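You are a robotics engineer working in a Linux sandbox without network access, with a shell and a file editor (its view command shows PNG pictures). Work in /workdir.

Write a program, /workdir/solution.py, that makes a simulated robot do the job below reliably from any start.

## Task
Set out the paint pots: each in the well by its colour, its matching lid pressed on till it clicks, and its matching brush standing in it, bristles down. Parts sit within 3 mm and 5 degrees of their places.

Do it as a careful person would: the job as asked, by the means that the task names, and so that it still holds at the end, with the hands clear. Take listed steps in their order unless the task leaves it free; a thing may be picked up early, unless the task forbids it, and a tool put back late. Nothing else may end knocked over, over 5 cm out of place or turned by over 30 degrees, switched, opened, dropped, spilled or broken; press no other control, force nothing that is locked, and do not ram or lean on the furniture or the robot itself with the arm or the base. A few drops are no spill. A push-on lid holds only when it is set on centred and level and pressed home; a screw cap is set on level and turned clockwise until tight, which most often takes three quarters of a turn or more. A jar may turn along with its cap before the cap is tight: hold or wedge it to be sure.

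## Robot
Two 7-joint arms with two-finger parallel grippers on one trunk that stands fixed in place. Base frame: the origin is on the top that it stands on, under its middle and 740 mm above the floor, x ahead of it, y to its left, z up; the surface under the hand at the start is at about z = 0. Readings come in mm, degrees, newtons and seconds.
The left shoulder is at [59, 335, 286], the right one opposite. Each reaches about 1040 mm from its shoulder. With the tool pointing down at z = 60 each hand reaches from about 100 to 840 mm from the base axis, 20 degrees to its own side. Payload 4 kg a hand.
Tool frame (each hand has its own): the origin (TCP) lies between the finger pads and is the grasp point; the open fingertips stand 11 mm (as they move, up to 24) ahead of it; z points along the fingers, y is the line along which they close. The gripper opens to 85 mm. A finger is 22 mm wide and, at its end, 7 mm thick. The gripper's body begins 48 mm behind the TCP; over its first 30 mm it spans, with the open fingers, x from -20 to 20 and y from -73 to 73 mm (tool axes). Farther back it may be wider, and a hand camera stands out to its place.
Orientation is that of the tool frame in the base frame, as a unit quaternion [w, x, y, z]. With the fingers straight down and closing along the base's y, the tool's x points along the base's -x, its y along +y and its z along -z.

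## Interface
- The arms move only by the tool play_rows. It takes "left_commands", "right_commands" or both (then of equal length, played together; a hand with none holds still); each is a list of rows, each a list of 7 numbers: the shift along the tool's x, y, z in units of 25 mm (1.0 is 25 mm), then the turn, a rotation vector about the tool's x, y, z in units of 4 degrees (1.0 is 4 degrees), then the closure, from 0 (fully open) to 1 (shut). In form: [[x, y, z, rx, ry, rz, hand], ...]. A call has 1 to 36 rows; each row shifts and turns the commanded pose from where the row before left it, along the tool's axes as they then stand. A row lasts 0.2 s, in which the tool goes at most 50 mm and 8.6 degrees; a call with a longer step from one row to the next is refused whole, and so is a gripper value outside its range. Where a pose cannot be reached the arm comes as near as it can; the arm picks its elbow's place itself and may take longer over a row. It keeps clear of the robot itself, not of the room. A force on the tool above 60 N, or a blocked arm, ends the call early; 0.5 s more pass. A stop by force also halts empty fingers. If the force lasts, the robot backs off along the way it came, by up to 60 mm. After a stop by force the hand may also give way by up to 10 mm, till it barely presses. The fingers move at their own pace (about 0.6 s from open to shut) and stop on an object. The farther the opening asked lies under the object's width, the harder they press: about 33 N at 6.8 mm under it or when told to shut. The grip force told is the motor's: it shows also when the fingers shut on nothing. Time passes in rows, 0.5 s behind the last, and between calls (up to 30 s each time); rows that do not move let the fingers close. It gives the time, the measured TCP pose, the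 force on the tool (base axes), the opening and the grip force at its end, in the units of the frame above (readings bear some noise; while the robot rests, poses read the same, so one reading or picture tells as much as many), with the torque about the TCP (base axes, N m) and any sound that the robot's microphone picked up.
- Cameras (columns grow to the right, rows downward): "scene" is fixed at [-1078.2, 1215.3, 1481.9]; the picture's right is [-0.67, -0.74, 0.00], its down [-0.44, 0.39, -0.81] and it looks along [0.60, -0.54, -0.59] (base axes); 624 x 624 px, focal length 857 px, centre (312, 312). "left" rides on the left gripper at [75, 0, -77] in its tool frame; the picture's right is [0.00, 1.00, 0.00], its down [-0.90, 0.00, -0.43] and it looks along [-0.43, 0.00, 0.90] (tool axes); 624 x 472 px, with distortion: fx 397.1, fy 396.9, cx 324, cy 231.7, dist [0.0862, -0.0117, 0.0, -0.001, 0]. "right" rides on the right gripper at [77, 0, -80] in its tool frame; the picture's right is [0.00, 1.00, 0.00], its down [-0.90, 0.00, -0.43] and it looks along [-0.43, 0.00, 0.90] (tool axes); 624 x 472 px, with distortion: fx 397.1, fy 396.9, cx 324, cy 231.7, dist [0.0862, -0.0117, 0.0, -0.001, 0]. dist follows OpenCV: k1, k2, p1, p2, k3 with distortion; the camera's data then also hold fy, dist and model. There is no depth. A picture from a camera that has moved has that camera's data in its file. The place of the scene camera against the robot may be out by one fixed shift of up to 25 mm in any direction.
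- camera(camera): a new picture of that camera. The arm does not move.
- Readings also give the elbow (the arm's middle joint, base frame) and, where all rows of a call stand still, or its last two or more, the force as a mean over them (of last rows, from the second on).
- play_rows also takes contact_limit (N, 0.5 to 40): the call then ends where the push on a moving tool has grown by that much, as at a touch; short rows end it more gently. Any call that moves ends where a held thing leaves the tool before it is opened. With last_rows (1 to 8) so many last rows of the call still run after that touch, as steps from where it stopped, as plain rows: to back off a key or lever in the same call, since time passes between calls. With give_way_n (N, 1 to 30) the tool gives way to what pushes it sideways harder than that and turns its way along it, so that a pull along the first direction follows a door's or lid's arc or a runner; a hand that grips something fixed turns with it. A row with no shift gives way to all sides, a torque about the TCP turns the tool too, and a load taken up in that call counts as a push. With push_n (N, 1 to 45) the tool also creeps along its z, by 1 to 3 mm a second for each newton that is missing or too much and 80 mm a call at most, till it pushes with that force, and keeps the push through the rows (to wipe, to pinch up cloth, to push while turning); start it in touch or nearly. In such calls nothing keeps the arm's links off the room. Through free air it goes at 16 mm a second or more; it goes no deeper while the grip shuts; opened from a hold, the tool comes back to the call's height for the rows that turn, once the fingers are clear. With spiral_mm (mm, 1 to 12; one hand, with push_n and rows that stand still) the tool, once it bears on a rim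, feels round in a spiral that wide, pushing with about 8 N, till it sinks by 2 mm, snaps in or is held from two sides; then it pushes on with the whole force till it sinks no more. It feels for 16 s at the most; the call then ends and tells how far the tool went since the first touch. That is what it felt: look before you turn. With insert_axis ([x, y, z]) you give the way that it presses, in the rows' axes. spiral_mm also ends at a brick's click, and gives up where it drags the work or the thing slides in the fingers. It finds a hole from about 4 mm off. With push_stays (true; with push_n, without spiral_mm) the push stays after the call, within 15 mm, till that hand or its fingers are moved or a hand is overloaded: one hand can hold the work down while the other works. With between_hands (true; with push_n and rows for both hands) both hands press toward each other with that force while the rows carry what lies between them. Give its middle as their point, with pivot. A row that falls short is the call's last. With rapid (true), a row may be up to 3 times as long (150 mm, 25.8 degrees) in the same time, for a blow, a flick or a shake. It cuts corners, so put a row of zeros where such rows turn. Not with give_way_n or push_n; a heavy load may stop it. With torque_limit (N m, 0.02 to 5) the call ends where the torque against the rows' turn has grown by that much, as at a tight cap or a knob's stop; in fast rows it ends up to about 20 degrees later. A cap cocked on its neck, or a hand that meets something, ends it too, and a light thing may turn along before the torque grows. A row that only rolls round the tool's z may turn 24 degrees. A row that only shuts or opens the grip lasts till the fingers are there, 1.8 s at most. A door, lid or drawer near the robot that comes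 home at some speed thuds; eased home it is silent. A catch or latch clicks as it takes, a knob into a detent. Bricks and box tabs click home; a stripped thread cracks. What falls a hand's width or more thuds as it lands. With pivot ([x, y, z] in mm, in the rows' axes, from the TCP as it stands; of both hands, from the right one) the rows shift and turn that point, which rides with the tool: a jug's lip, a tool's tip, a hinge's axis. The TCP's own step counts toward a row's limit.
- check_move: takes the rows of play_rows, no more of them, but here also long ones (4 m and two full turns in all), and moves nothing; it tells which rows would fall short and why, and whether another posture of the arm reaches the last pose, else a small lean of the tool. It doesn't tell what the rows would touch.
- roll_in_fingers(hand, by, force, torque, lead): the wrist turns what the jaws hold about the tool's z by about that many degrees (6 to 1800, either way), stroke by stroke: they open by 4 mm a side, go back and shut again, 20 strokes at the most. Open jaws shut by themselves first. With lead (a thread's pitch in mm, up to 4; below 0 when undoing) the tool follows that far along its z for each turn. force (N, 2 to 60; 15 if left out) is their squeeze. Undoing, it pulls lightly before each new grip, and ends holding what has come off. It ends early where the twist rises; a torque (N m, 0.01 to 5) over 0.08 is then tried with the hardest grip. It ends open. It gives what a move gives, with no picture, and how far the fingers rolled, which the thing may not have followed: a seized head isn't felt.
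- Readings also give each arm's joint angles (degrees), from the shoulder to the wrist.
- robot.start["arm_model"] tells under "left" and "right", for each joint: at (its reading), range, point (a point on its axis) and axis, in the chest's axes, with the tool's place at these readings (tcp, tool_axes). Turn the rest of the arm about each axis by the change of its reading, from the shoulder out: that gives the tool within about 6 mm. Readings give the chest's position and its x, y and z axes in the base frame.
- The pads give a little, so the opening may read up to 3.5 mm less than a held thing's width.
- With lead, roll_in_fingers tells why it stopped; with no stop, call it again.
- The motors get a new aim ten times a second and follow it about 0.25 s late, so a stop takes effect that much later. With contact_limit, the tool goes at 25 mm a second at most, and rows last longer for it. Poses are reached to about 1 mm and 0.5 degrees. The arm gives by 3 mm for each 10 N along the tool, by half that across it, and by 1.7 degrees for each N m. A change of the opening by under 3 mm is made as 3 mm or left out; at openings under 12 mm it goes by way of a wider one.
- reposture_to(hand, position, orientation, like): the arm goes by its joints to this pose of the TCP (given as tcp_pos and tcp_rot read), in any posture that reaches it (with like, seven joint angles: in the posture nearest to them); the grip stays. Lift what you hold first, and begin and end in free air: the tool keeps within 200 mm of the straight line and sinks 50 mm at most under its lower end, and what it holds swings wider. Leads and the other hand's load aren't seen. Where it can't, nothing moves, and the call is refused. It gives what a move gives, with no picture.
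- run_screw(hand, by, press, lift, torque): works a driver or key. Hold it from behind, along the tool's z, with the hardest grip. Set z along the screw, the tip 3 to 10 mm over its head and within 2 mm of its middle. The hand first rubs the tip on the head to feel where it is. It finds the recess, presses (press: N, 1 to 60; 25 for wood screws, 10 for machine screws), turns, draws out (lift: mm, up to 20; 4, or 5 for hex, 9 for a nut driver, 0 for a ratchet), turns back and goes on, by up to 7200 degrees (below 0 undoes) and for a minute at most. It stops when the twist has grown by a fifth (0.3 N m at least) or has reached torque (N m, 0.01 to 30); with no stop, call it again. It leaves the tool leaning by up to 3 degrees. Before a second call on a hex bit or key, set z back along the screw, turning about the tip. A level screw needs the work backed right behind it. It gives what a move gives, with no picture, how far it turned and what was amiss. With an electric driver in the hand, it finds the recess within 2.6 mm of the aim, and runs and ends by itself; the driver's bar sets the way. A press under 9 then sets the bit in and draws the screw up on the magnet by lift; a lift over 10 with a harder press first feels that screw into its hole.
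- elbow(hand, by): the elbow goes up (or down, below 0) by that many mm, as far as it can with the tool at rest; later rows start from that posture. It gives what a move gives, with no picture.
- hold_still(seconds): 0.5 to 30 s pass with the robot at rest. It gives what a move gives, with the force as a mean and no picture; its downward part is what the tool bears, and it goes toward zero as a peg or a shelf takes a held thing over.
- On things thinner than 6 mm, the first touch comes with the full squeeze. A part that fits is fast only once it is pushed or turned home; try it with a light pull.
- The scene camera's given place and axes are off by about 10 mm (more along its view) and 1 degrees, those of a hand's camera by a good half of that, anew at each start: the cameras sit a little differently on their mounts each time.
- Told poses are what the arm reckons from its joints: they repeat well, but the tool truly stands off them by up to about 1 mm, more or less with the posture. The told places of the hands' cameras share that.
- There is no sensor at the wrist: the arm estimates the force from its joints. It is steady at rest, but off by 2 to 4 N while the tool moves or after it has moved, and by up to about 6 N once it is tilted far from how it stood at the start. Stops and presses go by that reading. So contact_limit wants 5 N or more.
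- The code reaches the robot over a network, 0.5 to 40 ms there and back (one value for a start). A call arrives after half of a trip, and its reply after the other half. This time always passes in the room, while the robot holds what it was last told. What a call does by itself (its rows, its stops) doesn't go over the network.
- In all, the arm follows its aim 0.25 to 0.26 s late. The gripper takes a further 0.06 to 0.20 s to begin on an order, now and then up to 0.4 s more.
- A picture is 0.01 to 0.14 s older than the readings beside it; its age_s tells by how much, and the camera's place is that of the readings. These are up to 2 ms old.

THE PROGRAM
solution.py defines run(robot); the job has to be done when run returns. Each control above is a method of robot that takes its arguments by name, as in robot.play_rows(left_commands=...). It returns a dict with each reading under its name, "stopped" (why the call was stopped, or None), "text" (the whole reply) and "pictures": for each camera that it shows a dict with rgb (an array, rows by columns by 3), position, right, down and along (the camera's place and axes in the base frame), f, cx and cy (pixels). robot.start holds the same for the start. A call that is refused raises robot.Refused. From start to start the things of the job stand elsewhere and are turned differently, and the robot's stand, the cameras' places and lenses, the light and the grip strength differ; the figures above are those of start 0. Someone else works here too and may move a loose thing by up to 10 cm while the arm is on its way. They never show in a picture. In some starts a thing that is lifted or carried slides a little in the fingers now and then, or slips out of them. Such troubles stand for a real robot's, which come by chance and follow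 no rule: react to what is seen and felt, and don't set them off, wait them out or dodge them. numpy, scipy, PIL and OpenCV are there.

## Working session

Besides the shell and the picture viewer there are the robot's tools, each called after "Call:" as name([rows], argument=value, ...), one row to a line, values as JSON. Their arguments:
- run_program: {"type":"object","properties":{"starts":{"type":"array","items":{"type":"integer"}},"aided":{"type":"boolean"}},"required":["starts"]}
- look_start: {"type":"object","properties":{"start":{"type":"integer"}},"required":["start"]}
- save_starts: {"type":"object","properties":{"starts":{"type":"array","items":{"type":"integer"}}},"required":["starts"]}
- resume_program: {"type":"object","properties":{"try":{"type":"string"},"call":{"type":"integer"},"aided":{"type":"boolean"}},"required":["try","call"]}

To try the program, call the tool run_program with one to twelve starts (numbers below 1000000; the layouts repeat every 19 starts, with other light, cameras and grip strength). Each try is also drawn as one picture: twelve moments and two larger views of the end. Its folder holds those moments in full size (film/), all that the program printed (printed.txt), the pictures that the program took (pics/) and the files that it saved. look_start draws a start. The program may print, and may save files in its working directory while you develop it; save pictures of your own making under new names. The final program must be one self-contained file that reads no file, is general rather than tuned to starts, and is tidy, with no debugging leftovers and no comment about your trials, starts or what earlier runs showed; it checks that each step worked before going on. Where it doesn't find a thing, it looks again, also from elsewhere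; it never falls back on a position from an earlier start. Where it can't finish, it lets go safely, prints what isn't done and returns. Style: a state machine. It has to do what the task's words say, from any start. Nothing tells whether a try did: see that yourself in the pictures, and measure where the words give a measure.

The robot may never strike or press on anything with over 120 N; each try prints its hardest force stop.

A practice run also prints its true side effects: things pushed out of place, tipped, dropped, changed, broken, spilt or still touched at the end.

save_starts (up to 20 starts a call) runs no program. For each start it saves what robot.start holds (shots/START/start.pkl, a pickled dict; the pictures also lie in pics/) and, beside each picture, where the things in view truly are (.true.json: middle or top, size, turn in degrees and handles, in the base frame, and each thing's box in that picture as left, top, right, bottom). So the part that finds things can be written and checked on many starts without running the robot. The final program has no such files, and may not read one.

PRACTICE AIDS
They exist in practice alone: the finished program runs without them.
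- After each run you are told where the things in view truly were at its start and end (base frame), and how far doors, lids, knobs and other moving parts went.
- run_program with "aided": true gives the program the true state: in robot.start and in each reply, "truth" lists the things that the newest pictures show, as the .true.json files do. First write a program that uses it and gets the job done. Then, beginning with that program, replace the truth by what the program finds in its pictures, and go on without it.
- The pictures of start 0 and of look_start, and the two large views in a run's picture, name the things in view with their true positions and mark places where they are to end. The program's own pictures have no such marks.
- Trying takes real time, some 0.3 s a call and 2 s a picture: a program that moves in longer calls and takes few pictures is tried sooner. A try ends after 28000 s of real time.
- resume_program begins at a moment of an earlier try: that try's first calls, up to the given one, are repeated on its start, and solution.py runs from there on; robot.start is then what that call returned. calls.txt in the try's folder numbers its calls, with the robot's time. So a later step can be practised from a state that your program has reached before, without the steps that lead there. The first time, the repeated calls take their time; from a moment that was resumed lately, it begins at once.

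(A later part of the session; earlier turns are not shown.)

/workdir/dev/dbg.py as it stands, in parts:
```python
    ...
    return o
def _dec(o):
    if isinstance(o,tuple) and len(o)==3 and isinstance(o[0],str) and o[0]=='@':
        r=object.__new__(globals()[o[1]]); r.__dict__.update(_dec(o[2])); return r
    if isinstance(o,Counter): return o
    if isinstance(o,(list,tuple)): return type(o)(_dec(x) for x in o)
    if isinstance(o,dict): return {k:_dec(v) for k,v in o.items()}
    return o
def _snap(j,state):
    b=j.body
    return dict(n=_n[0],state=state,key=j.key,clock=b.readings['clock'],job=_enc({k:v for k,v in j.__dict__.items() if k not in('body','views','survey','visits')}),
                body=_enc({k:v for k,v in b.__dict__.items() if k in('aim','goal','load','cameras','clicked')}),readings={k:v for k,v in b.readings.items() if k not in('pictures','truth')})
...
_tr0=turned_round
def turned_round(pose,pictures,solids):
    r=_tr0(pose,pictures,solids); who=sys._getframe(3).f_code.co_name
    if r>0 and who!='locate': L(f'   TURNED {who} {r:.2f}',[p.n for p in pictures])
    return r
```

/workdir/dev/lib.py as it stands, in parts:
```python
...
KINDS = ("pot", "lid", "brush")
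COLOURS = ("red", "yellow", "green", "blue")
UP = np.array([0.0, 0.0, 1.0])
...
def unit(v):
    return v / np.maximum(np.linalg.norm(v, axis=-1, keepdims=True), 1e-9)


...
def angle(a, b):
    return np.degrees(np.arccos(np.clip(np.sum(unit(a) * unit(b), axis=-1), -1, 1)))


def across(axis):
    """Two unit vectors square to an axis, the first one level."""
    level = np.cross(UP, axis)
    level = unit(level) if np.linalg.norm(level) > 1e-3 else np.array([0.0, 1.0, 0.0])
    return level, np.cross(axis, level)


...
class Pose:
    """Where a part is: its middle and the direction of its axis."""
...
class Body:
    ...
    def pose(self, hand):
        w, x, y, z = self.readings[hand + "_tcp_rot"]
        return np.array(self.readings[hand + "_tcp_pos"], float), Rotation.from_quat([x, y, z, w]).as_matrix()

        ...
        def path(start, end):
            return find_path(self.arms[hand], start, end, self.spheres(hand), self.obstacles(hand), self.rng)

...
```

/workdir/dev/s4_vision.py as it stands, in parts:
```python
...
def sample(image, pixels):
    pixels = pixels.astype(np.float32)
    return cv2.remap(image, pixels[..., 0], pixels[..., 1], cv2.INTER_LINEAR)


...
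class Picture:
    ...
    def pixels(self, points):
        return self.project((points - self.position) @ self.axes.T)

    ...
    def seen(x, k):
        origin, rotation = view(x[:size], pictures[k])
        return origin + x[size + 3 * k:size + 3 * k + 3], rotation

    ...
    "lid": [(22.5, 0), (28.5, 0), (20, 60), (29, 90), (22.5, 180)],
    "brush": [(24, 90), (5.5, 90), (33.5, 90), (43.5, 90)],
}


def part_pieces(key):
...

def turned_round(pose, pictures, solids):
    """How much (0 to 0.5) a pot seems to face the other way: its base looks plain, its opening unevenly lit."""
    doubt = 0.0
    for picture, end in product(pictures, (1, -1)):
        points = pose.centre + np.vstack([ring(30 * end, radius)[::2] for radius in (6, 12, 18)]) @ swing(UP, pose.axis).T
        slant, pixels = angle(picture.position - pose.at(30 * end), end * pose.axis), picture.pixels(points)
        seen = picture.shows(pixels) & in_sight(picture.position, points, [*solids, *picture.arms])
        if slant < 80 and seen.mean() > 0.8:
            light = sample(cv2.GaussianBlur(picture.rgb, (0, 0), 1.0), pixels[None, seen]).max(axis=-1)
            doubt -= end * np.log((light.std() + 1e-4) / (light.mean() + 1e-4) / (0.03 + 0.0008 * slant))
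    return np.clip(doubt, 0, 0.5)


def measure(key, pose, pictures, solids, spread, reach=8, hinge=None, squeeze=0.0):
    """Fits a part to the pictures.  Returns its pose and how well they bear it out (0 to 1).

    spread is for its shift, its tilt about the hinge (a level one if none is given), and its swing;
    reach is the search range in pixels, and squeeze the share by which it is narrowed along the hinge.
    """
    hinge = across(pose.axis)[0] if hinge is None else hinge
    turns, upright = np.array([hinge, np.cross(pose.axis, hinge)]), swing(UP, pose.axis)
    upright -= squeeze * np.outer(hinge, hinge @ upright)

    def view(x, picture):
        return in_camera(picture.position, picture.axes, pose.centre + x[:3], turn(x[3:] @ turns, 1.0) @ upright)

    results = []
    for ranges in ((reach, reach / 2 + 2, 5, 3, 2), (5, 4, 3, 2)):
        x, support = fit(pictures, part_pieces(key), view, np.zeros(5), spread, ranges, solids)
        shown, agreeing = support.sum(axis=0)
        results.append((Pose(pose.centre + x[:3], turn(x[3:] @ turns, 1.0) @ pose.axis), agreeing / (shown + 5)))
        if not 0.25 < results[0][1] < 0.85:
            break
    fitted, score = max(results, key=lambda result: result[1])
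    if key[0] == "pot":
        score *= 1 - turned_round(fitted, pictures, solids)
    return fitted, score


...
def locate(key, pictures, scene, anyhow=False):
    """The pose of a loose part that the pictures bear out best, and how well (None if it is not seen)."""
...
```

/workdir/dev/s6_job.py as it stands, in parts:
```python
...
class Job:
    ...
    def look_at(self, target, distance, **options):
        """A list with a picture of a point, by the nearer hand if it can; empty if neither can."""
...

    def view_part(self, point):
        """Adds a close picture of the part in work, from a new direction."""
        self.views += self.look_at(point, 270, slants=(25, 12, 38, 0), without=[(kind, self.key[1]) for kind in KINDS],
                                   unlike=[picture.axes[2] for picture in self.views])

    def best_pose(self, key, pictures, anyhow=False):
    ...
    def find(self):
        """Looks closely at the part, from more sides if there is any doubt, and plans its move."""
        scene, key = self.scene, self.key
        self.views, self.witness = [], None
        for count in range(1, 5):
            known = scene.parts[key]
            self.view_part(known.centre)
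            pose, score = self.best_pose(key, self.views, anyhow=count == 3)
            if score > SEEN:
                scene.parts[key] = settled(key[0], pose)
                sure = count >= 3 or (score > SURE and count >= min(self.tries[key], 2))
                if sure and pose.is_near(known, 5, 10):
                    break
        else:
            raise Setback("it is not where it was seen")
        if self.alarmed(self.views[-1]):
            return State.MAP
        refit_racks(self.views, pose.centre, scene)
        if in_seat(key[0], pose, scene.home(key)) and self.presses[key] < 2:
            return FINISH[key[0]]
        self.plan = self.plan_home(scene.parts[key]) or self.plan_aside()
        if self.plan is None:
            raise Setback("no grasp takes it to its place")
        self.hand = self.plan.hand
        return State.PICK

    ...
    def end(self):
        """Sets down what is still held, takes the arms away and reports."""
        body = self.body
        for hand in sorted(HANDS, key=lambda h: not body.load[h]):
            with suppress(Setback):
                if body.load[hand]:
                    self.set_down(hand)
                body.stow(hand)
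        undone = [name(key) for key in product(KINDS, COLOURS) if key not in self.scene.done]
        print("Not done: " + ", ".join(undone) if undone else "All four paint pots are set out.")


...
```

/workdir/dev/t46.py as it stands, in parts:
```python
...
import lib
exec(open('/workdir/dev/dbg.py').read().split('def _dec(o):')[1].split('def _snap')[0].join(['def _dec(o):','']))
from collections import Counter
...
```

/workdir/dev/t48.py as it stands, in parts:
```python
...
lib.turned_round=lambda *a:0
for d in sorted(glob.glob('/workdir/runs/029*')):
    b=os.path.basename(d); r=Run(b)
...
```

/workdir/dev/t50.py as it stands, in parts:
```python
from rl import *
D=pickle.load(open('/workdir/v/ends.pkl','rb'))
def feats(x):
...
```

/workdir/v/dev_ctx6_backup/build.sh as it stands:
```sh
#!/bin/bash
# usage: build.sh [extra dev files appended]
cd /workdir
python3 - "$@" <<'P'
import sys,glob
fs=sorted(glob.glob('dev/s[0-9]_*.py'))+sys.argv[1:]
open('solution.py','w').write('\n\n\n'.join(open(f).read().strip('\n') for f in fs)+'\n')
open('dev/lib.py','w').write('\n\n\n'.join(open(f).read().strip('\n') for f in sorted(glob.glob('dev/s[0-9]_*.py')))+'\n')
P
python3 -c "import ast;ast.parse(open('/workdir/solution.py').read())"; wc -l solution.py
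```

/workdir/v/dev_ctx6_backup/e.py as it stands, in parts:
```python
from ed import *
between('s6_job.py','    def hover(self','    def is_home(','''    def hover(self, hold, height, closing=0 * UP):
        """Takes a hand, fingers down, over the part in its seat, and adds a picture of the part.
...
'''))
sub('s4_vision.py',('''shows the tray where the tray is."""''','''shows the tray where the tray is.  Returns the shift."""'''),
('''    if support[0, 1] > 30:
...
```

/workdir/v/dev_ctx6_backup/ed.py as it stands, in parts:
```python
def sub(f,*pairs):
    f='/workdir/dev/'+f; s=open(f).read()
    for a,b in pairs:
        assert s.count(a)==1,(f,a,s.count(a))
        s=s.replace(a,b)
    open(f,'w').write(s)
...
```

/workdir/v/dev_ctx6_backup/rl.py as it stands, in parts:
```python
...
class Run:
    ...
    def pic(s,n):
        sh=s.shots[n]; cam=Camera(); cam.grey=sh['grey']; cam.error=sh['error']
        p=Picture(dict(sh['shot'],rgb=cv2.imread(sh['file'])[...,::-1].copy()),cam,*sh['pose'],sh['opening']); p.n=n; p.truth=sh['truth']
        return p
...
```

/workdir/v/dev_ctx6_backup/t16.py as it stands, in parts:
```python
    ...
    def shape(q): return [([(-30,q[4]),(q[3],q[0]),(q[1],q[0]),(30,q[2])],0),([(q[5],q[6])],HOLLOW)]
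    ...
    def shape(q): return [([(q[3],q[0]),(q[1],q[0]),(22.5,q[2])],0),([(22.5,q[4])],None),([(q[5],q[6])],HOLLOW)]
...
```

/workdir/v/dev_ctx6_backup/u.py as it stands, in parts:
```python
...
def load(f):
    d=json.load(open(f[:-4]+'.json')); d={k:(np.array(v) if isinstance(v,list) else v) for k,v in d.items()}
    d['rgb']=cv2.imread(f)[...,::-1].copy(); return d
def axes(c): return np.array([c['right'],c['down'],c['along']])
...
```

```bash
cd /workdir/dev; cat > t51.py <<'P'
from t50 import *
from scipy.optimize import minimize
rng=np.random.default_rng(0); G=list(F)
for x,_ in F:
    for _ in range(2):
        y=dict(x,pose=Pose(x['pose'].centre+rng.normal(0,.7,3),unit(x['pose'].axis+rng.normal(0,.015,3)))); f=feats(y)
        if f: G.append((y,f))
G=[(x,f) for x,f in G if np.isfinite(f['rim'])]
y=np.array([1 if x['open'] else -1 for x,f in G]); sl=np.array([x['slant'] for x,f in G]); col=np.array([[x['key'][1]==c for c in COLOURS] for x,f in G],float)
def col_(n): return {'slant':sl[:,None]/50,'slant2':(sl[:,None]/50)**3,'colour':col,'one':np.ones((len(G),1))}.get(n) if n in('slant','slant2','colour','one') else np.array([[f[n]] for x,f in G])
for names in (['rim','one'],['uneven','slant','one'],['rim','uneven','one'],['rim','uneven','slant','one'],['sat','colour'],['sat','slant','colour'],['sat','slant2','colour'],['sat','uneven','colour'],['sat','uneven','slant','colour'],['sat','rim','colour'],['sat','rim','slant','colour'],['sat','rim','uneven','slant','colour']):
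    X=np.hstack([col_(n) for n in names]); Xs=(X-0)/np.where(X.std(0)>0,X.std(0),1)
    reg=np.array([0 if n in('colour','one') else 1 for n in names for _ in range(col_(n).shape[1])])
    w=minimize(lambda w:np.logaddexp(0,-y*(Xs@w)).sum()+0.3*(reg*w)@w,np.zeros(X.shape[1])).x; m=y*(Xs@w)
    print(names,np.round(w/np.where(X.std(0)>0,X.std(0),1),1).tolist(),'wrong',(m<0).sum(),'of',len(m),'lowest',np.round(np.sort(m)[[0,3,10,30]],1).tolist(),'| slant<70 min',round(m[sl<70].min(),1))
P
python3 t51.py
```

```text
['rim', 'one'] [16.3, -1.5] wrong 64 of 819 lowest [-5.4, -2.8, -1.8, -0.8] | slant<70 min -5.4
['uneven', 'slant', 'one'] [6.9, -0.0, 15.2] wrong 48 of 819 lowest [-5.0, -3.3, -2.1, -0.7] | slant<70 min -0.4
['rim', 'uneven', 'one'] [11.1, 5.0, 10.0] wrong 34 of 819 lowest [-2.7, -2.2, -1.6, -0.2] | slant<70 min -1.5
['rim', 'uneven', 'slant', 'one'] [12.3, 5.1, 2.6, 6.8] wrong 36 of 819 lowest [-2.3, -2.1, -1.3, -0.2] | slant<70 min -1.3
['sat', 'colour'] [47.7, -36.4, -40.3, -26.9, -35.6] wrong 33 of 819 lowest [-3.5, -2.2, -1.0, -0.0] | slant<70 min -1.0
['sat', 'slant', 'colour'] [54.2, 3.8, -45.1, -50.0, -34.7, -44.3] wrong 20 of 819 lowest [-2.6, -1.5, -0.7, 0.7] | slant<70 min -2.6
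['sat', 'slant2', 'colour'] [56.7, 1.8, -45.5, -50.7, -34.9, -44.7] wrong 7 of 819 lowest [-2.3, -1.0, 0.2, 1.4] | slant<70 min -2.3
['sat', 'uneven', 'colour'] [31.6, 5.2, -12.3, -14.4, -5.5, -10.8] wrong 14 of 819 lowest [-3.5, -1.9, -0.7, 0.6] | slant<70 min -0.0
['sat', 'uneven', 'slant', 'colour'] [39.9, 5.4, 6.6, -25.1, -28.7, -17.5, -23.9] wrong 4 of 819 lowest [-1.0, -0.1, 0.8, 1.8] | slant<70 min 0.7
['sat', 'rim', 'colour'] [35.8, 12.5, -28.0, -29.6, -22.0, -27.7] wrong 17 of 819 lowest [-2.5, -1.5, -0.3, 0.5] | slant<70 min -1.0
['sat', 'rim', 'slant', 'colour'] [39.3, 11.4, 7.0, -38.7, -40.9, -32.3, -38.5] wrong 5 of 819 lowest [-0.7, -0.0, 1.1, 1.8] | slant<70 min -0.5
['sat', 'rim', 'uneven', 'slant', 'colour'] [33.1, 8.6, 3.6, 7.6, -26.5, -28.6, -20.9, -25.7] wrong 1 of 819 lowest [-0.4, 0.7, 1.4, 2.3] | slant<70 min 0.2
```

```bash
cd /workdir/dev; python3 - <<'P'
from ed import sub
sub('s4_vision.py',
('''def turned_round(pose, pictures, solids):
    """How much (0 to 0.5) a pot seems to face the other way: its base looks plain, its opening unevenly lit."""
    doubt = 0.0
    for picture, end in product(pictures, (1, -1)):
''','''def turned_round(colour, pose, pictures, solids):
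    """How much (0 to 0.5) a pot seems to face the other way.

    Its base looks plain and pale.  Its opening is unevenly lit and deep in colour, less so at a slant.
    """
    doubt = 0.0
    for picture, end in product(pictures, (1, -1)):
'''),
('''        if slant < 80 and seen.mean() > 0.8:
            light = sample(cv2.GaussianBlur(picture.rgb, (0, 0), 1.0), pixels[None, seen]).max(axis=-1)
            doubt -= end * np.log((light.std() + 1e-4) / (light.mean() + 1e-4) / (0.03 + 0.0008 * slant))
''','''        if slant < 80 and seen.mean() > 0.7:
            blur = 2 * picture.focal[0] / np.linalg.norm(picture.position - pose.centre)
            shades = sample(cv2.GaussianBlur(picture.rgb, (0, 0), blur), pixels[None, seen])[0] + 1e-4
            mean, light = shades.mean(axis=0), shades.max(axis=1)
            depth = 1 - mean.min() / mean.max() - BASE_SATURATION[colour]
            doubt -= end * (5 * depth + 0.68 * np.log(light.std() / light.mean() + 1e-3) + slant / 60)
'''),
('turned_round(fitted, pictures, solids)','turned_round(key[1], fitted, pictures, solids)'),
('''    "brush": [(24, 90), (5.5, 90), (33.5, 90), (43.5, 90)],
}
''','''    "brush": [(24, 90), (5.5, 90), (33.5, 90), (43.5, 90)],
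}
BASE_SATURATION = {"red": 0.63, "yellow": 0.72, "green": 0.44, "blue": 0.60}     # of a pot's flat underside
'''))
sub('s6_job.py',
('''    def view_part(self, point):
        """Adds a close picture of the part in work, from a new direction."""
        self.views += self.look_at(point, 270, slants=(25, 12, 38, 0), without=[(kind, self.key[1]) for kind in KINDS],
                                   unlike=[picture.axes[2] for picture in self.views])
''','''    def view_part(self, point, axis=UP):
        """Adds a close picture of the part in work, from a new direction.  A lying pot is looked at end on."""
        slants, unlike = (25, 12, 38, 0), [picture.axes[2] for picture in self.views]
        if self.key[0] == "pot" and abs(axis[2]) < 0.5:
            slants, unlike = (50, 38, 25, 12), unlike + [side * across(axis)[0] - UP for side in (-1, 1)]
        self.views += self.look_at(point, 270, slants=slants, unlike=unlike, without=list(product(KINDS, self.key[1:])))
'''),
('''            self.view_part(known.centre)
''','''            self.view_part(known.centre, known.axis)
'''))
sub('dbg.py',('def turned_round(pose,pictures,solids):\n    r=_tr0(pose,pictures,solids)','def turned_round(c,pose,pictures,solids):\n    r=_tr0(c,pose,pictures,solids)'),("if r>0 and who!='locate'","if r>0.1 and who not in('locate','inspect')"))
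P
./build.sh dev/dbg.py; cat > t52.py <<'P'
# regression: locate() on logged views
from rl import *
import time
src=open('/workdir/dev/dbg.py').read(); exec(src[src.index('def _dec'):src.index('def _snap(')])
bad=0;tot=0;low=[]
for d in sorted(glob.glob('/workdir/runs/029*')):
    b=os.path.basename(d); r=Run(b); S=r.scene
    for e in pickle.load(open(d+'/ends.pkl','rb')):
        o=[]
        for n in e['ns']:
            p=r.pic(n); t=p.truth.get(e['key'][1]+' paint pot')
            if not t or np.linalg.norm(np.array(t['centre'])-e['centre'])>15: continue
            S.parts={}; f,s=locate(e['key'],[p],S); tot+=1
            sl=min(angle(p.position-(e['centre']+30*k*e['axis']),k*e['axis']) for k in(1,-1))
            if f is None or angle(f.axis,e['axis'])>30 or s<.7: bad+=1; o.append(f'{n}: slant {sl:.0f} score {s:.2f} '+('' if f is None else f'ang {angle(f.axis,e["axis"]):.0f}'))
        if o: print(b,e['key'][1],o,flush=True)
print(bad,tot)
P
python3 t52.py
```

```text
2101 solution.py
029_start401 green ['172: slant 30 score 0.50 ang 5']
029_start402 yellow ['186: slant 73 score 0.45 ang 2']
029_start402 green ['231: slant 83 score 0.91 ang 179', '234: slant 86 score 0.88 ang 176']
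029_start403 yellow ['179: slant 38 score 0.63 ang 2']
029_start403 green ['244: slant 59 score 0.61 ang 2']
029_start403 blue ['282: slant 38 score 0.00 ']
029_start404 yellow ['174: slant 30 score 0.66 ang 0', '187: slant 35 score 0.64 ang 3']
029_start404 green ['274: slant 23 score 0.68 ang 0']
029_start405 blue ['290: slant 71 score 0.00 ']
029_start408 yellow ['150: slant 75 score 0.46 ang 1', '155: slant 72 score 0.69 ang 4']
029_start408 green ['184: slant 75 score 0.94 ang 179', '197: slant 84 score 0.90 ang 174', '204: slant 86 score 0.87 ang 179']
16 183
```

```bash
cd /workdir; ls; ls dev; wc -l dev/s*.py; cat dev/build.sh
```

```text
dev
pics
runs
shots
solution.py
start0
v
ba0.py
base0.py
build.sh
c1.py
dbg.py
e.py
ed.py
fake.py
kin0.py
kin1.py
ld.py
lib.py
lint.py
mont.py
ov.py
p1.py
p2.py
p3.py
p4.py
p5.py
res.py
rl.py
s1_base.py
s2_arm.py
s3_plan.py
s4_vision.py
s5_body.py
s6_job.py
sm.py
snap.py
t1.py
t10.py
t11.py
t12.py
t13.py
t14.py
t15.py
t16.py
t17.py
t18.py
t19.py
t2.py
t20.py
t21.py
t22.py
t23.py
t24.py
t25.py
t26.py
t27.py
t28.py
t29.py
t3.py
t30.py
t31.py
t32.py
t33.py
t34.py
t35.py
t36.py
t37.py
t38.py
t39.py
t4.py
t40.py
t41.py
t42.py
t43.py
t44.py
t45.py
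t46.py
t47.py
t48.py
t49.py
t5.py
t50.py
t51.py
t52.py
t6.py
t6b.py
t7.py
t8.py
t9.py
tab.py
truth.py
u.py
ul.py
x1.py
x2.py
x3.py
x4.py
   253 dev/s1_base.py
   152 dev/s2_arm.py
   212 dev/s3_plan.py
   594 dev/s4_vision.py
   207 dev/s5_body.py
   558 dev/s6_job.py
    18 dev/sm.py
     8 dev/snap.py
  2002 total
#!/bin/bash
# usage: build.sh [extra dev files appended]
cd /workdir
python3 - "$@" <<'P'
import sys,glob
fs=sorted(glob.glob('dev/s[0-9]_*.py'))+sys.argv[1:]
open('solution.py','w').write('\n\n\n'.join(open(f).read().strip('\n') for f in fs)+'\n')
open('dev/lib.py','w').write('\n\n\n'.join(open(f).read().strip('\n') for f in sorted(glob.glob('dev/s[0-9]_*.py')))+'\n')
P
python3 -c "import ast;ast.parse(open('/workdir/solution.py').read())"; wc -l solution.py
```

```bash
cd /workdir; cat dev/s6_job.py
```

```text
# ---------------------------------------------------------------- the job

# Points on the table that each hand looks at to map it (y toward the hand's own side).
MAP_POINTS = ((110, 130), (210, 400), (430, 330), (520, 60), (700, 300), (290, 0))
TRAY_VIEWS = ((380, 95), (340, 165), (240, -130), (230, 150), (230, 25))       # distance and yaw
ENTRY = {"pot": 26.0, "lid": 15.0, "brush": 67.0}       # the height over its place at which a part is lined up
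SLACK = {"pot": 9.0, "lid": 4.5, "brush": 15.0}         # stopped this short of its place, it is in its seat
SHORT = {"pot": [0.0], "lid": [0.0], "brush": [0.0, 12.0, 24.0]}    # heights over its place to let it go at
LAID = {                                                # heights and tilts to lay it aside at
    "pot": [(31, 0), (27, 90)],
    "lid": [(24, 0), (24, 60), (29, 76)],
    "brush": [(18, 90)],
}
TRIES = 6               # for each part
SEEN, SURE = 0.65, 0.8  # the shares of an outline that have to be borne out, and that leave no doubt
PRESS_HOLD = Hold(22.5, -fingertip(38), 0, 38, 38, 42)      # the fingertips on a lid's flat ring
STAND_HOLD = Hold(52, 0, 0, 11, 9, 52)                      # the fingers round the end of a standing brush


class State(Enum):
    CALIBRATE = auto()
    MAP = auto()
    CHOOSE = auto()
    SEARCH = auto()
    FIND = auto()
    PICK = auto()
    CARRY = auto()
    INSERT = auto()
    RELEASE = auto()
    PRESS = auto()
    STAND = auto()
    CHECK = auto()
    LAY = auto()
    RECOVER = auto()
    REVIEW = auto()
    END = auto()


FINISH = {"pot": State.CHECK, "lid": State.PRESS, "brush": State.STAND}     # what follows once a part is in its seat


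def name(key):
    return f"{key[1]} {key[0]}" if key else "table"


def in_seat(kind, pose, home):
    """Whether a part is so near its place that it need not be taken again."""
    along, play, lean = (-36.0, 6, 12) if kind == "brush" else (0.0, 3, 5)      # a brush is judged at the lid's hole
    offset = pose.at(along) - home.at(along)
    return np.linalg.norm(offset[:2]) < play and abs(offset[2]) < 4 and pose.tilt() < lean


def in_place(kind, pose, home, slack=0.0):
    """Whether a part is as it should end.  A brush shows its lean best at its top."""
    middle, top = (np.linalg.norm((pose.at(along) - home.centre)[:2]) for along in (0, 80))
    return in_seat(kind, pose, home) and (kind != "brush" or (middle < 2.1 + slack and top < 3.5 + 1.5 * slack))


class Job:
    """The state machine.  Each state is the method of its name, and returns the next state."""

    def __init__(self, robot):
        self.scene = Scene()
        self.body = Body(robot, self.scene)
        self.key = self.plan = self.hand = self.witness = None
        self.survey, self.views = [], []        # the latest pictures of the table, and of the part in work
        self.fumbles = 0                        # setbacks since the part in work was taken
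        self.clicked = set()
        self.tries, self.alarms, self.presses, self.visits = Counter(), Counter(), Counter(), Counter()
        self.calibrated = False

    def run(self):
        state = State.CALIBRATE
        while state is not State.END and self.visits[State.RECOVER] < 60:
            self.visits[state] += 1
            try:
                state = getattr(self, state.name.lower())()
            except Setback as setback:
                print(f"{state.name.lower()} {name(self.key)}: {setback}")
                state = State.RECOVER
        self.end()

    # ------------------------------------------------------------ getting to know the table

    def calibrate(self):
        """Finds the tray, and from it how each hand's camera sits."""
        body, scene = self.body, self.scene
        for hand in HANDS:
            body.slide(hand, np.r_[body.pose(hand)[0][:2], 360.0], step=30)
        places = []
        for hand in HANDS:
            side = body.arms[hand].side
            body.stow(other_hand(hand))
            for x, y in ((290, 0), (290, 140), (290, -140), (420, 0), (170, 0)):
                target = (x, y, 0) if scene.tray is None else on_table(scene.tray, UP)
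                picture = body.look(hand, target, 450, (0, 12, 25), 30 * side)
                if picture and find_tray(picture, scene):
                    break
            else:
                raise Setback("the tray is not in sight")
            pictures = [picture]
            for distance, yaw in TRAY_VIEWS:
                picture = body.look(hand, on_table(scene.tray, (-10, 0, TRAY_TOP)), distance, (0, 12, 25), yaw * side)
                if picture:
                    pictures.append(picture)
                    agreement = calibrate(pictures, scene, [20, 20, 3])
            if len(pictures) < 4 or agreement.min() < 0.5:
                raise Setback(f"the {hand} camera's pictures of the tray do not agree")
            places.append(scene.tray)
        scene.tray, self.calibrated = np.mean(places, axis=0), True
        return State.MAP

    def map(self):
        """Looks over the whole table, and notes the furniture and the loose parts."""
        body, scene, pictures = self.body, self.scene, []
        for hand in sorted(HANDS, key=body.is_stowed):
            body.stow(other_hand(hand))
            pictures += [body.look(hand, (x, y * body.arms[hand].side, 0), 480) for x, y in MAP_POINTS]
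        self.survey = [picture for picture in pictures if picture]
        find_furniture(self.survey, scene)
        for place in (scene.rest, scene.block):
            if place is not None:
                self.survey += self.look_at(on_table(place, (0, 0, 30)), 400)
        if any(place is None for place in (scene.rest, scene.block, scene.leaflet)):
            self.look_further()
        find_furniture(self.survey, scene)
        loose = [key for key in product(KINDS, COLOURS) if key not in scene.done]
        for key in loose:
            scene.parts.pop(key, None)
        for least in (0.85, SEEN - 0.1):
            for key in [key for key in loose if key not in scene.parts]:
                pose, score = self.best_pose(key, self.survey)
                if score > least:
                    scene.parts[key] = pose
        return State.CHOOSE

    def look_further(self):
        """Adds pictures of the whole table from other places."""
        for y, x in product((560, 190, -190, -560), (120, 360, 600)):
            target = np.array([x, y, 0.0]) + self.body.rng.uniform(-50, 50, 3) * [1, 1, 0]
            before = [picture.axes[2] for picture in nearest(self.survey, target)[:1]]
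            self.survey += self.look_at(target, 430, slants=(25, 12, 38, 0), unlike=before)

    def look_at(self, target, distance, **options):
        """A list with a picture of a point, by the nearer hand if it can; empty if neither can."""
        for hand in sorted(HANDS, key=lambda h: -self.body.arms[h].side * target[1] + 100 * self.body.is_stowed(h)):
            self.body.stow(other_hand(hand))
            picture = self.body.look(hand, target, distance, **options)
            if picture:
                return [picture]
        return []

    def view_part(self, point, axis=UP):
        """Adds a close picture of the part in work, from a new direction.  A lying pot is looked at end on."""
        slants, unlike = (25, 12, 38, 0), [picture.axes[2] for picture in self.views]
        if self.key[0] == "pot" and abs(axis[2]) < 0.5:
            slants, unlike = (50, 38, 25, 12), unlike + [side * across(axis)[0] - UP for side in (-1, 1)]
        self.views += self.look_at(point, 270, slants=slants, unlike=unlike, without=list(product(KINDS, self.key[1:])))

    def best_pose(self, key, pictures, anyhow=False):
        """Where the pictures show a part, and how well: at rest, in its seat, or anyhow, as after a fall."""
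        found = [locate(key, pictures, self.scene)]
        if found[0][1] < 0.85 and self.tries[key]:
            pose, score = seated(key, pictures, self.scene)
            if score > 0 and in_seat(key[0], pose, self.scene.home(key)):
                found.append((pose, score))
        if anyhow and all(score < SURE for _, score in found):
            found.append(locate(key, pictures, self.scene, anyhow))
        return max(found, key=lambda result: result[1])

    def alarmed(self, picture):
        """Whether a picture calls for a new map.  One part's turn gives rise to two at the most."""
        if self.alarms[self.key] >= 2 or not shows_change(picture, self.scene):
            return False
        self.alarms[self.key] += 1
        self.tries[self.key] -= 1
        print("something on the table has moved")
        return True

    # ------------------------------------------------------------ finding a part and taking it

    def choose(self):
        """All pots come first, then the lids, then the brushes.  A part that gave trouble waits its turn."""
        done = self.scene.done
        for below, kind in zip((None,) + KINDS, KINDS):
            ready = [(kind, colour) for colour in COLOURS if (kind, colour) not in done
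                     and self.tries[kind, colour] < TRIES and (below is None or (below, colour) in done)]
            if ready:
                self.key = min(ready, key=lambda key: self.tries[key] // 3)
                self.tries[self.key] += 1
                return State.FIND if self.key in self.scene.parts else State.SEARCH
        return State.REVIEW

    def search(self):
        """Looks for a part that is not on the map, however it lies, wherever its colour shows."""
        scene, key = self.scene, self.key
        for further in (False, True):
            if further:
                self.look_further()
            for point in traces(key, self.survey, scene)[:3]:
                self.views = []
                for _ in range(3):
                    self.view_part(point)
                pose, score = self.best_pose(key, self.views, anyhow=True)
                if score > SEEN:
                    scene.parts[key] = pose
                    return State.FIND
        self.tries[key] += 1
        raise Setback("it is not in sight")

    def find(self):
        """Looks closely at the part, from more sides if there is any doubt, and plans its move."""
        scene, key = self.scene, self.key
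        self.views, self.witness = [], None
        for count in range(1, 5):
            known = scene.parts[key]
            self.view_part(known.centre, known.axis)
            pose, score = self.best_pose(key, self.views, anyhow=count == 3)
            if score > SEEN:
                scene.parts[key] = settled(key[0], pose)
                sure = count >= 3 or (score > SURE and count >= min(self.tries[key], 2))
                if sure and pose.is_near(known, 5, 10):
                    break
        else:
            raise Setback("it is not where it was seen")
        if self.alarmed(self.views[-1]):
            return State.MAP
        refit_racks(self.views, pose.centre, scene)
        if in_seat(key[0], pose, scene.home(key)) and self.presses[key] < 2:
            return FINISH[key[0]]
        self.plan = self.plan_home(scene.parts[key]) or self.plan_aside()
        if self.plan is None:
            raise Setback("no grasp takes it to its place")
        self.hand = self.plan.hand
        return State.PICK

    def solids_for(self, hand):
        """What a hand has to keep clear of as it works at the part."""
        return self.scene.room() + self.scene.things([self.key]) + self.body.arms[other_hand(hand)].solids(STOWED)

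    def plan_home(self, pose, limit=np.inf):
        """A move that takes the part from a pose to its place."""
        kind, home = self.key[0], self.scene.home(self.key)
        obstacles = {hand: self.solids_for(hand) for hand in HANDS}
        targets = [(home.raised(height), height / 8) for height in SHORT[kind]]
        return plan_move(self.body.arms, obstacles, kind, HOLDS[kind], pose, targets, limit)

    def free_places(self):
        """Poses in which the part can be laid down, with room round it, on either side of the table."""
        x, y = grid(np.arange(180.0, 560.0, 20.0), np.arange(-460.0, 461.0, 20.0))
        spots = np.c_[x, y, np.full(len(x), 20.0)]
        solids = self.solids_for("left")[1:] + [self.body.arms["left"].column]
        merit = distance_to(solids, spots, 170.0) - 0.15 * np.hypot(x - 380, np.abs(y) - 200)
        merit -= 1000 * ~self.scene.on_top(spots, 110)
        best = [np.argmax(merit - 1000 * (side * y < 0)) for side in (1, -1)]
        return [Pose(np.array([x[k], y[k], height]), turn(UP, yaw) @ turn([0, 1, 0], tilt) @ UP)
                for height, tilt in LAID[self.key[0]] for k in best for yaw in (range(0, 360, 30) if tilt else [0])]

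    def plan_aside(self):
        """A move that lays the part on the table so that a second one can take it to its place."""
        kind, targets = self.key[0], []
        for pose in self.free_places():
            onward = self.plan_home(pose.raised(-part_points(kind, pose)[:, 2].min()), 9.0)
            if onward:
                targets.append((pose, onward.cost))
        obstacles, holds = {hand: self.solids_for(hand) for hand in HANDS}, HOLDS[kind] + SPARE_HOLDS[kind]
        plan = plan_move(self.body.arms, obstacles, kind, holds, self.scene.parts[self.key], targets)
        return plan and replace(plan, aside=True)

    def pick(self):
        """Takes a last look from just above the part, then grips it and lifts it."""
        body, scene, key, plan, hand = self.body, self.scene, self.key, self.plan, self.hand
        body.stow(other_hand(hand))
        body.travel(hand, plan.pick.hover_angles, plan.pick.hover, plan.pick.axes)
        body.grip(hand, plan.hold.opening)
        picture, known = body.picture(hand), scene.parts[key]
        if self.alarmed(picture):
            return State.MAP
        pose, score = measure(key, known, self.views + [picture], scene.things([key]), [4, 4, 3, 3, 3], 12)
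        if score < SEEN or np.linalg.norm(pose.centre - known.centre) > 6:
            raise Setback("it is not where it was seen")
        pose = scene.parts[key] = settled(key[0], pose)
        axes = swing(known.axis, pose.axis) @ plan.pick.axes
        position = pose.centre - axes @ plan.held.centre
        body.move(hand, position - BACK_OFF * axes[:, 2], axes)
        if not body.feel(hand, position, axes):
            body.let_go(hand, plan.hold.opening)
            raise Setback("the fingers met something on their way to it")
        body.grip(hand, plan.hold.squeeze)
        if not body.holds(hand) or abs(body.opening(hand) - plan.hold.width) > 7:
            body.let_go(hand, plan.hold.opening)
            raise Setback("the fingers did not get it")
        held = scene.parts.pop(key).seen_from(*body.pose(hand))
        body.load[hand] = key, Pose(held.centre * [1, 0, 1], unit(held.axis * [1, 0, 1]))
        self.fumbles, self.presses[key], body.clicked = 0, 0, False
        body.rise(hand)
        if not body.holds(hand):
            raise Setback("it did not come up with the hand")
        return State.LAY if plan.aside else State.CARRY

    # ------------------------------------------------------------ setting it in its place

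    def carried(self):
        return self.body.load[self.hand][1].carried_to(*self.body.pose(self.hand))

    def take_over(self, targets):
        """Takes the held part to above the handiest of the targets.  Returns that and the way to it."""
        body, hand = self.body, self.hand
        held, here, solids = body.load[hand][1], body.angles(hand), self.solids_for(hand)
        ways = [(way.cost + effort(here, way.lifted_angles) + target.tilt() / 30, target, way) for target in targets
                for way in reaches(body.arms[hand], self.key[0], self.plan.hold, held, target, solids)]
        if not ways:
            raise Setback("it cannot be set down as it is held")
        _, target, way = min(ways, key=lambda choice: choice[0])
        body.stow(other_hand(hand))
        body.travel(hand, way.lifted_angles, way.lifted, way.axes)
        return target, way

    def carry(self):
        """Takes the part to above its place, and measures how it sits in the fingers."""
        for _ in range(3):
            before = self.body.load[self.hand][1]
            _, way = self.take_over([self.plan.target])
            if self.key[0] == "brush":
                self.post_witness(way)
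            self.inspect()
            if self.body.load[self.hand][1].is_near(before, 6, 6):
                break
        return State.INSERT

    def post_witness(self, way):
        """Sets the other hand where its camera sees the brush's tip and the lid, across the fingers."""
        body, arm = self.body, self.body.arms[self.hand]
        low = arm.follow(way.lifted_angles[None], way.position[None], way.axes[None])[0]
        back = arm.follow(low[None], way.hover[None], way.axes[None])[0]
        ahead = np.cross(UP, way.axes[:, 1])
        picture = body.look(other_hand(self.hand), self.scene.well(self.key[1], 95), 260, (55, 45, 65),
                            unlike=[side * ahead - 0.7 * UP for side in (-1, 1)], without=[("lid", self.key[1])],
                            avoid=arm.solids(low) + arm.solids(back))
        self.witness = other_hand(self.hand) if picture else None

    def inspect(self):
        """Measures, against the tray, where the held part is, and notes how it sits in the fingers."""
        body, scene, key, hand = self.body, self.scene, self.key, self.hand
        if not body.holds(hand):
            raise Setback("it has slipped out of the fingers")
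        expected, (tcp, tool), best = self.carried(), body.pose(hand), (None, 0.0)
        pictures = [body.picture(viewer) for viewer in (hand, self.witness) if viewer]
        for picture in pictures:
            picture.arms = []
            register(picture, scene, scene.things() + part_solids(key[0], expected))
        squeeze = max(1 - body.opening(hand) / self.plan.hold.width, 0) if key[0] == "lid" else 0.0
        for pivot, drop in product((0, 10, -10, 22, -22, 40, -40), (0, 7, 14)):
            grip, swung = tcp - self.plan.hold.depth * tool[:, 2], turn(tool[:, 1], pivot)
            guess = Pose(grip + swung @ (expected.centre - grip), swung @ expected.axis).raised(-drop)
            found = measure(key, guess, pictures, scene.things(), [3, 3, 3, 5, 1], 16, tool[:, 1], squeeze)
            best = max(best, found, key=lambda result: result[1])
            if best[1] > 0.7:
                break
        if best[1] < 0.5:
            raise Setback("it cannot be made out in the fingers")
        body.load[hand] = key, best[0].seen_from(tcp, tool)

    def bring(self, wanted):
        """The pose of the tool that puts the held part at the wanted pose."""
        held, axes = self.body.load[self.hand][1], self.body.pose(self.hand)[1]
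        axes = swing(axes @ held.axis, wanted.axis) @ axes
        return wanted.centre - axes @ held.centre, axes

    def insert(self):
        """Lines the part up just over its seat, and lowers it in by feel."""
        body, key, hand, target = self.body, self.key, self.hand, self.plan.target
        over = self.scene.home(key).raised(ENTRY[key[0]])
        for _ in range(4):
            body.move(hand, *self.bring(over), gently=True)
            self.inspect()
            if self.carried().is_near(over, 2, 2.5):
                break
        body.move(hand, *self.bring(over.raised(-3)))
        body.feel(hand, *self.bring(target.raised(-0.5 if key[0] == "brush" else -2)))
        if body.holds(hand) and self.carried().centre[2] > target.centre[2] + SLACK[key[0]]:
            axis = body.pose(hand)[1].T @ -UP
            body.rows(hand, np.zeros((3, 6)), push_n=9, spiral_mm=4, insert_axis=axis.tolist())
            body.feel(hand, body.pose(hand)[0] + (target.centre[2] - self.carried().centre[2]) * UP)
        if not body.holds(hand):
            raise Setback("it has slipped out of the fingers")
        if self.carried().centre[2] > target.centre[2] + SLACK[key[0]]:
            raise Setback("it does not go in")
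        return State.RELEASE

    def release(self):
        """Lets go of the part in its seat, and takes the hands away from it."""
        body, key = self.body, self.key
        self.scene.parts[key] = self.scene.home(key)
        body.let_go(self.hand, self.plan.hold.opening)
        if self.witness:
            body.stow(self.witness)
        if key[0] == "lid" and body.clicked:
            self.clicked.add(key)
        self.views = [body.picture(self.hand)] if key[0] == "pot" else []
        return FINISH[key[0]]

    def hover(self, hold, height, closing=0 * UP):
        """Takes a hand, fingers down, over the part in its seat, and adds a picture of the part.

        The fingers are to close along the level direction closing, if one is given.  Returns the part's
        pose, and the pose of the tool that has the hold at the height over the part's place.
        """
        body, scene, key = self.body, self.scene, self.key
        ways = [(way.cost + 3 * effort(body.angles(hand), way.hover_angles) + 30 * abs(way.axes[:, 0] @ closing), hand, way)
                for hand in HANDS for way in reaches(body.arms[hand], key[0], hold, held_pose(hold, 0),
                                                     scene.home(key).raised(height), self.solids_for(hand))]
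        if not ways:
            raise Setback("no hand gets over it")
        _, self.hand, way = min(ways, key=lambda choice: choice[0])
        body.stow(other_hand(self.hand))
        body.travel(self.hand, way.hover_angles, way.hover, way.axes)
        body.grip(self.hand, max(body.aim[self.hand], 52))
        self.views.append(body.picture(self.hand))
        shift = register(self.views[-1], scene, scene.part_solids())
        pose, score = seated(key, self.views, scene)
        if score < 0.5 or not in_seat(key[0], pose, scene.home(key)):
            raise Setback("it does not sit centred and level in its place")
        return pose, way.position - shift, way.axes

    def press(self):
        """Presses the lid home with the fingertips, straight from above, until it clicks."""
        body, key, self.views = self.body, self.key, []
        if key not in self.clicked:
            self.presses[key] += 1
            _, position, axes = self.hover(PRESS_HOLD, 5)
            hand, body.clicked = self.hand, False
            body.grip(hand, PRESS_HOLD.squeeze)
            body.move(hand, position, axes)
            body.slide(hand, position - 12 * UP, step=3, contact_limit=6)
            for force in (22, 34, 45):
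                if not body.clicked:
                    body.rows(hand, np.zeros((8, 6)), push_n=force)
            body.let_go(hand, PRESS_HOLD.opening)
            if not body.clicked:
                raise Setback("it did not click")
            self.clicked.add(key)
            self.views = [body.picture(hand)]
        return State.CHECK

    def stand(self):
        """Sets a leaning brush upright: the fingers close on it along its lean, and ease off again."""
        body, scene, key = self.body, self.scene, self.key
        home, clear = scene.home(key), 27.0
        for _ in range(8):
            self.views = []
            _, _, axes = self.hover(STAND_HOLD, clear)
            pose, _, _ = self.hover(STAND_HOLD, clear, axes[:, 0])
            if in_place("brush", pose, home):
                scene.parts[key] = pose
                scene.done.add(key)
                return State.CHOOSE
            pose, position, axes = self.hover(STAND_HOLD, clear, unit(pose.axis * [1, 1, 0]))
            hand, lean = self.hand, unit(pose.axis * [1, 1, 0])
            foot, top = ((pose.at(along) - home.centre) * [1, 1, 0] for along in (-80, 80))
            position = position + unit(foot) * min(np.linalg.norm(foot), 1.2)
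            axes = swing(axes[:, 1], lean * np.sign(axes[:, 1] @ lean)) @ axes
            body.move(hand, position + BACK_OFF * UP, axes)
            body.grip(hand, min(2 * np.linalg.norm(top) + 20, 70))
            body.move(hand, position - clear * UP, axes, gently=True)
            body.grip(hand, STAND_HOLD.squeeze)
            body.grip(hand, STAND_HOLD.width + 1.5)
            body.let_go(hand, STAND_HOLD.opening)
            body.move(hand, position + BACK_OFF * UP)
        raise Setback("it does not stay upright")

    def is_home(self, key):
        """Whether the latest pictures show a part in its place."""
        pose, score = seated(key, self.views, self.scene)
        return score > 0.5 and in_place(key[0], pose, self.scene.home(key), 1.4)

    def check(self):
        """Makes sure, from more sides if need be, that the part is in its place."""
        scene, key = self.scene, self.key
        for _ in range(3):
            for picture in self.views[-1:]:
                register(picture, scene, scene.part_solids())
            if self.is_home(key):
                scene.parts[key] = scene.home(key)
                scene.done.add(key)
                return State.CHOOSE
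            self.view_part(scene.home(key).centre)
        raise Setback("it is not seen in its place")

    # ------------------------------------------------------------ when things go wrong, and the end

    def lay(self):
        """Lays the held part on the table, to be taken anew."""
        body, hand = self.body, self.hand
        self.witness = None
        target, _ = self.take_over([self.plan.target] if self.plan.aside and not self.fumbles else self.free_places())
        with suppress(Setback):
            self.inspect()
            body.move(hand, *self.bring(target.raised(40)), gently=True)
        self.scene.parts[self.key] = self.set_down(hand)
        self.tries[self.key] -= self.plan.aside and self.visits[State.LAY] < 8
        return State.CHOOSE

    def set_down(self, hand):
        """Lowers what a hand holds until it meets something, and lets it go.  Returns where it was left."""
        body = self.body
        body.feel(hand, body.pose(hand)[0] * [1, 1, 0])
        pose = self.carried()
        body.let_go(hand, self.plan.hold.opening)
        return pose

    def recover(self):
        """A part that is still in the fingers gets a second try and is then laid down; else all is mapped anew."""
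        body, hand = self.body, self.hand
        if not self.calibrated:
            return State.CALIBRATE if self.visits[State.CALIBRATE] < 3 else State.END
        if hand and body.load[hand] and body.holds(hand):
            self.fumbles += 1
            if self.fumbles < 4:
                body.rise(hand)
                return State.CARRY if self.fumbles == 1 and not self.plan.aside else State.LAY
            self.set_down(hand)
        for hand in HANDS:
            body.load[hand] = None
            body.rise(hand)
        return State.MAP

    def review(self):
        """Looks at all that was set out once more.  What is not in its place goes back into work."""
        scene, self.views = self.scene, []
        for y in (90, 90, -90, -90):
            self.views += self.look_at(on_table(scene.tray, (0, y, 90)), 330, slants=(45, 38, 55, 25),
                                       without=list(scene.done), unlike=[picture.axes[2] for picture in self.views[-1:]])
        for picture in self.views:
            register(picture, scene, scene.part_solids())
        amiss = set()
        for colour in COLOURS:          # a part that is in its place hides those under it, and vouches for them
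            stack = [(kind, colour) for kind in KINDS[::-1] if (kind, colour) in scene.done]
            amiss.update(takewhile(lambda key: not self.is_home(key), stack))
        for key in amiss:
            print(f"the {name(key)} needs another look")
        scene.done -= amiss
        return State.CHOOSE if amiss and self.visits[State.REVIEW] < 4 else State.END

    def end(self):
        """Sets down what is still held, takes the arms away and reports."""
        body = self.body
        for hand in sorted(HANDS, key=lambda h: not body.load[h]):
            with suppress(Setback):
                if body.load[hand]:
                    self.set_down(hand)
                body.stow(hand)
        undone = [name(key) for key in product(KINDS, COLOURS) if key not in self.scene.done]
        print("Not done: " + ", ".join(undone) if undone else "All four paint pots are set out.")


def run(robot):
    Job(robot).run()
```

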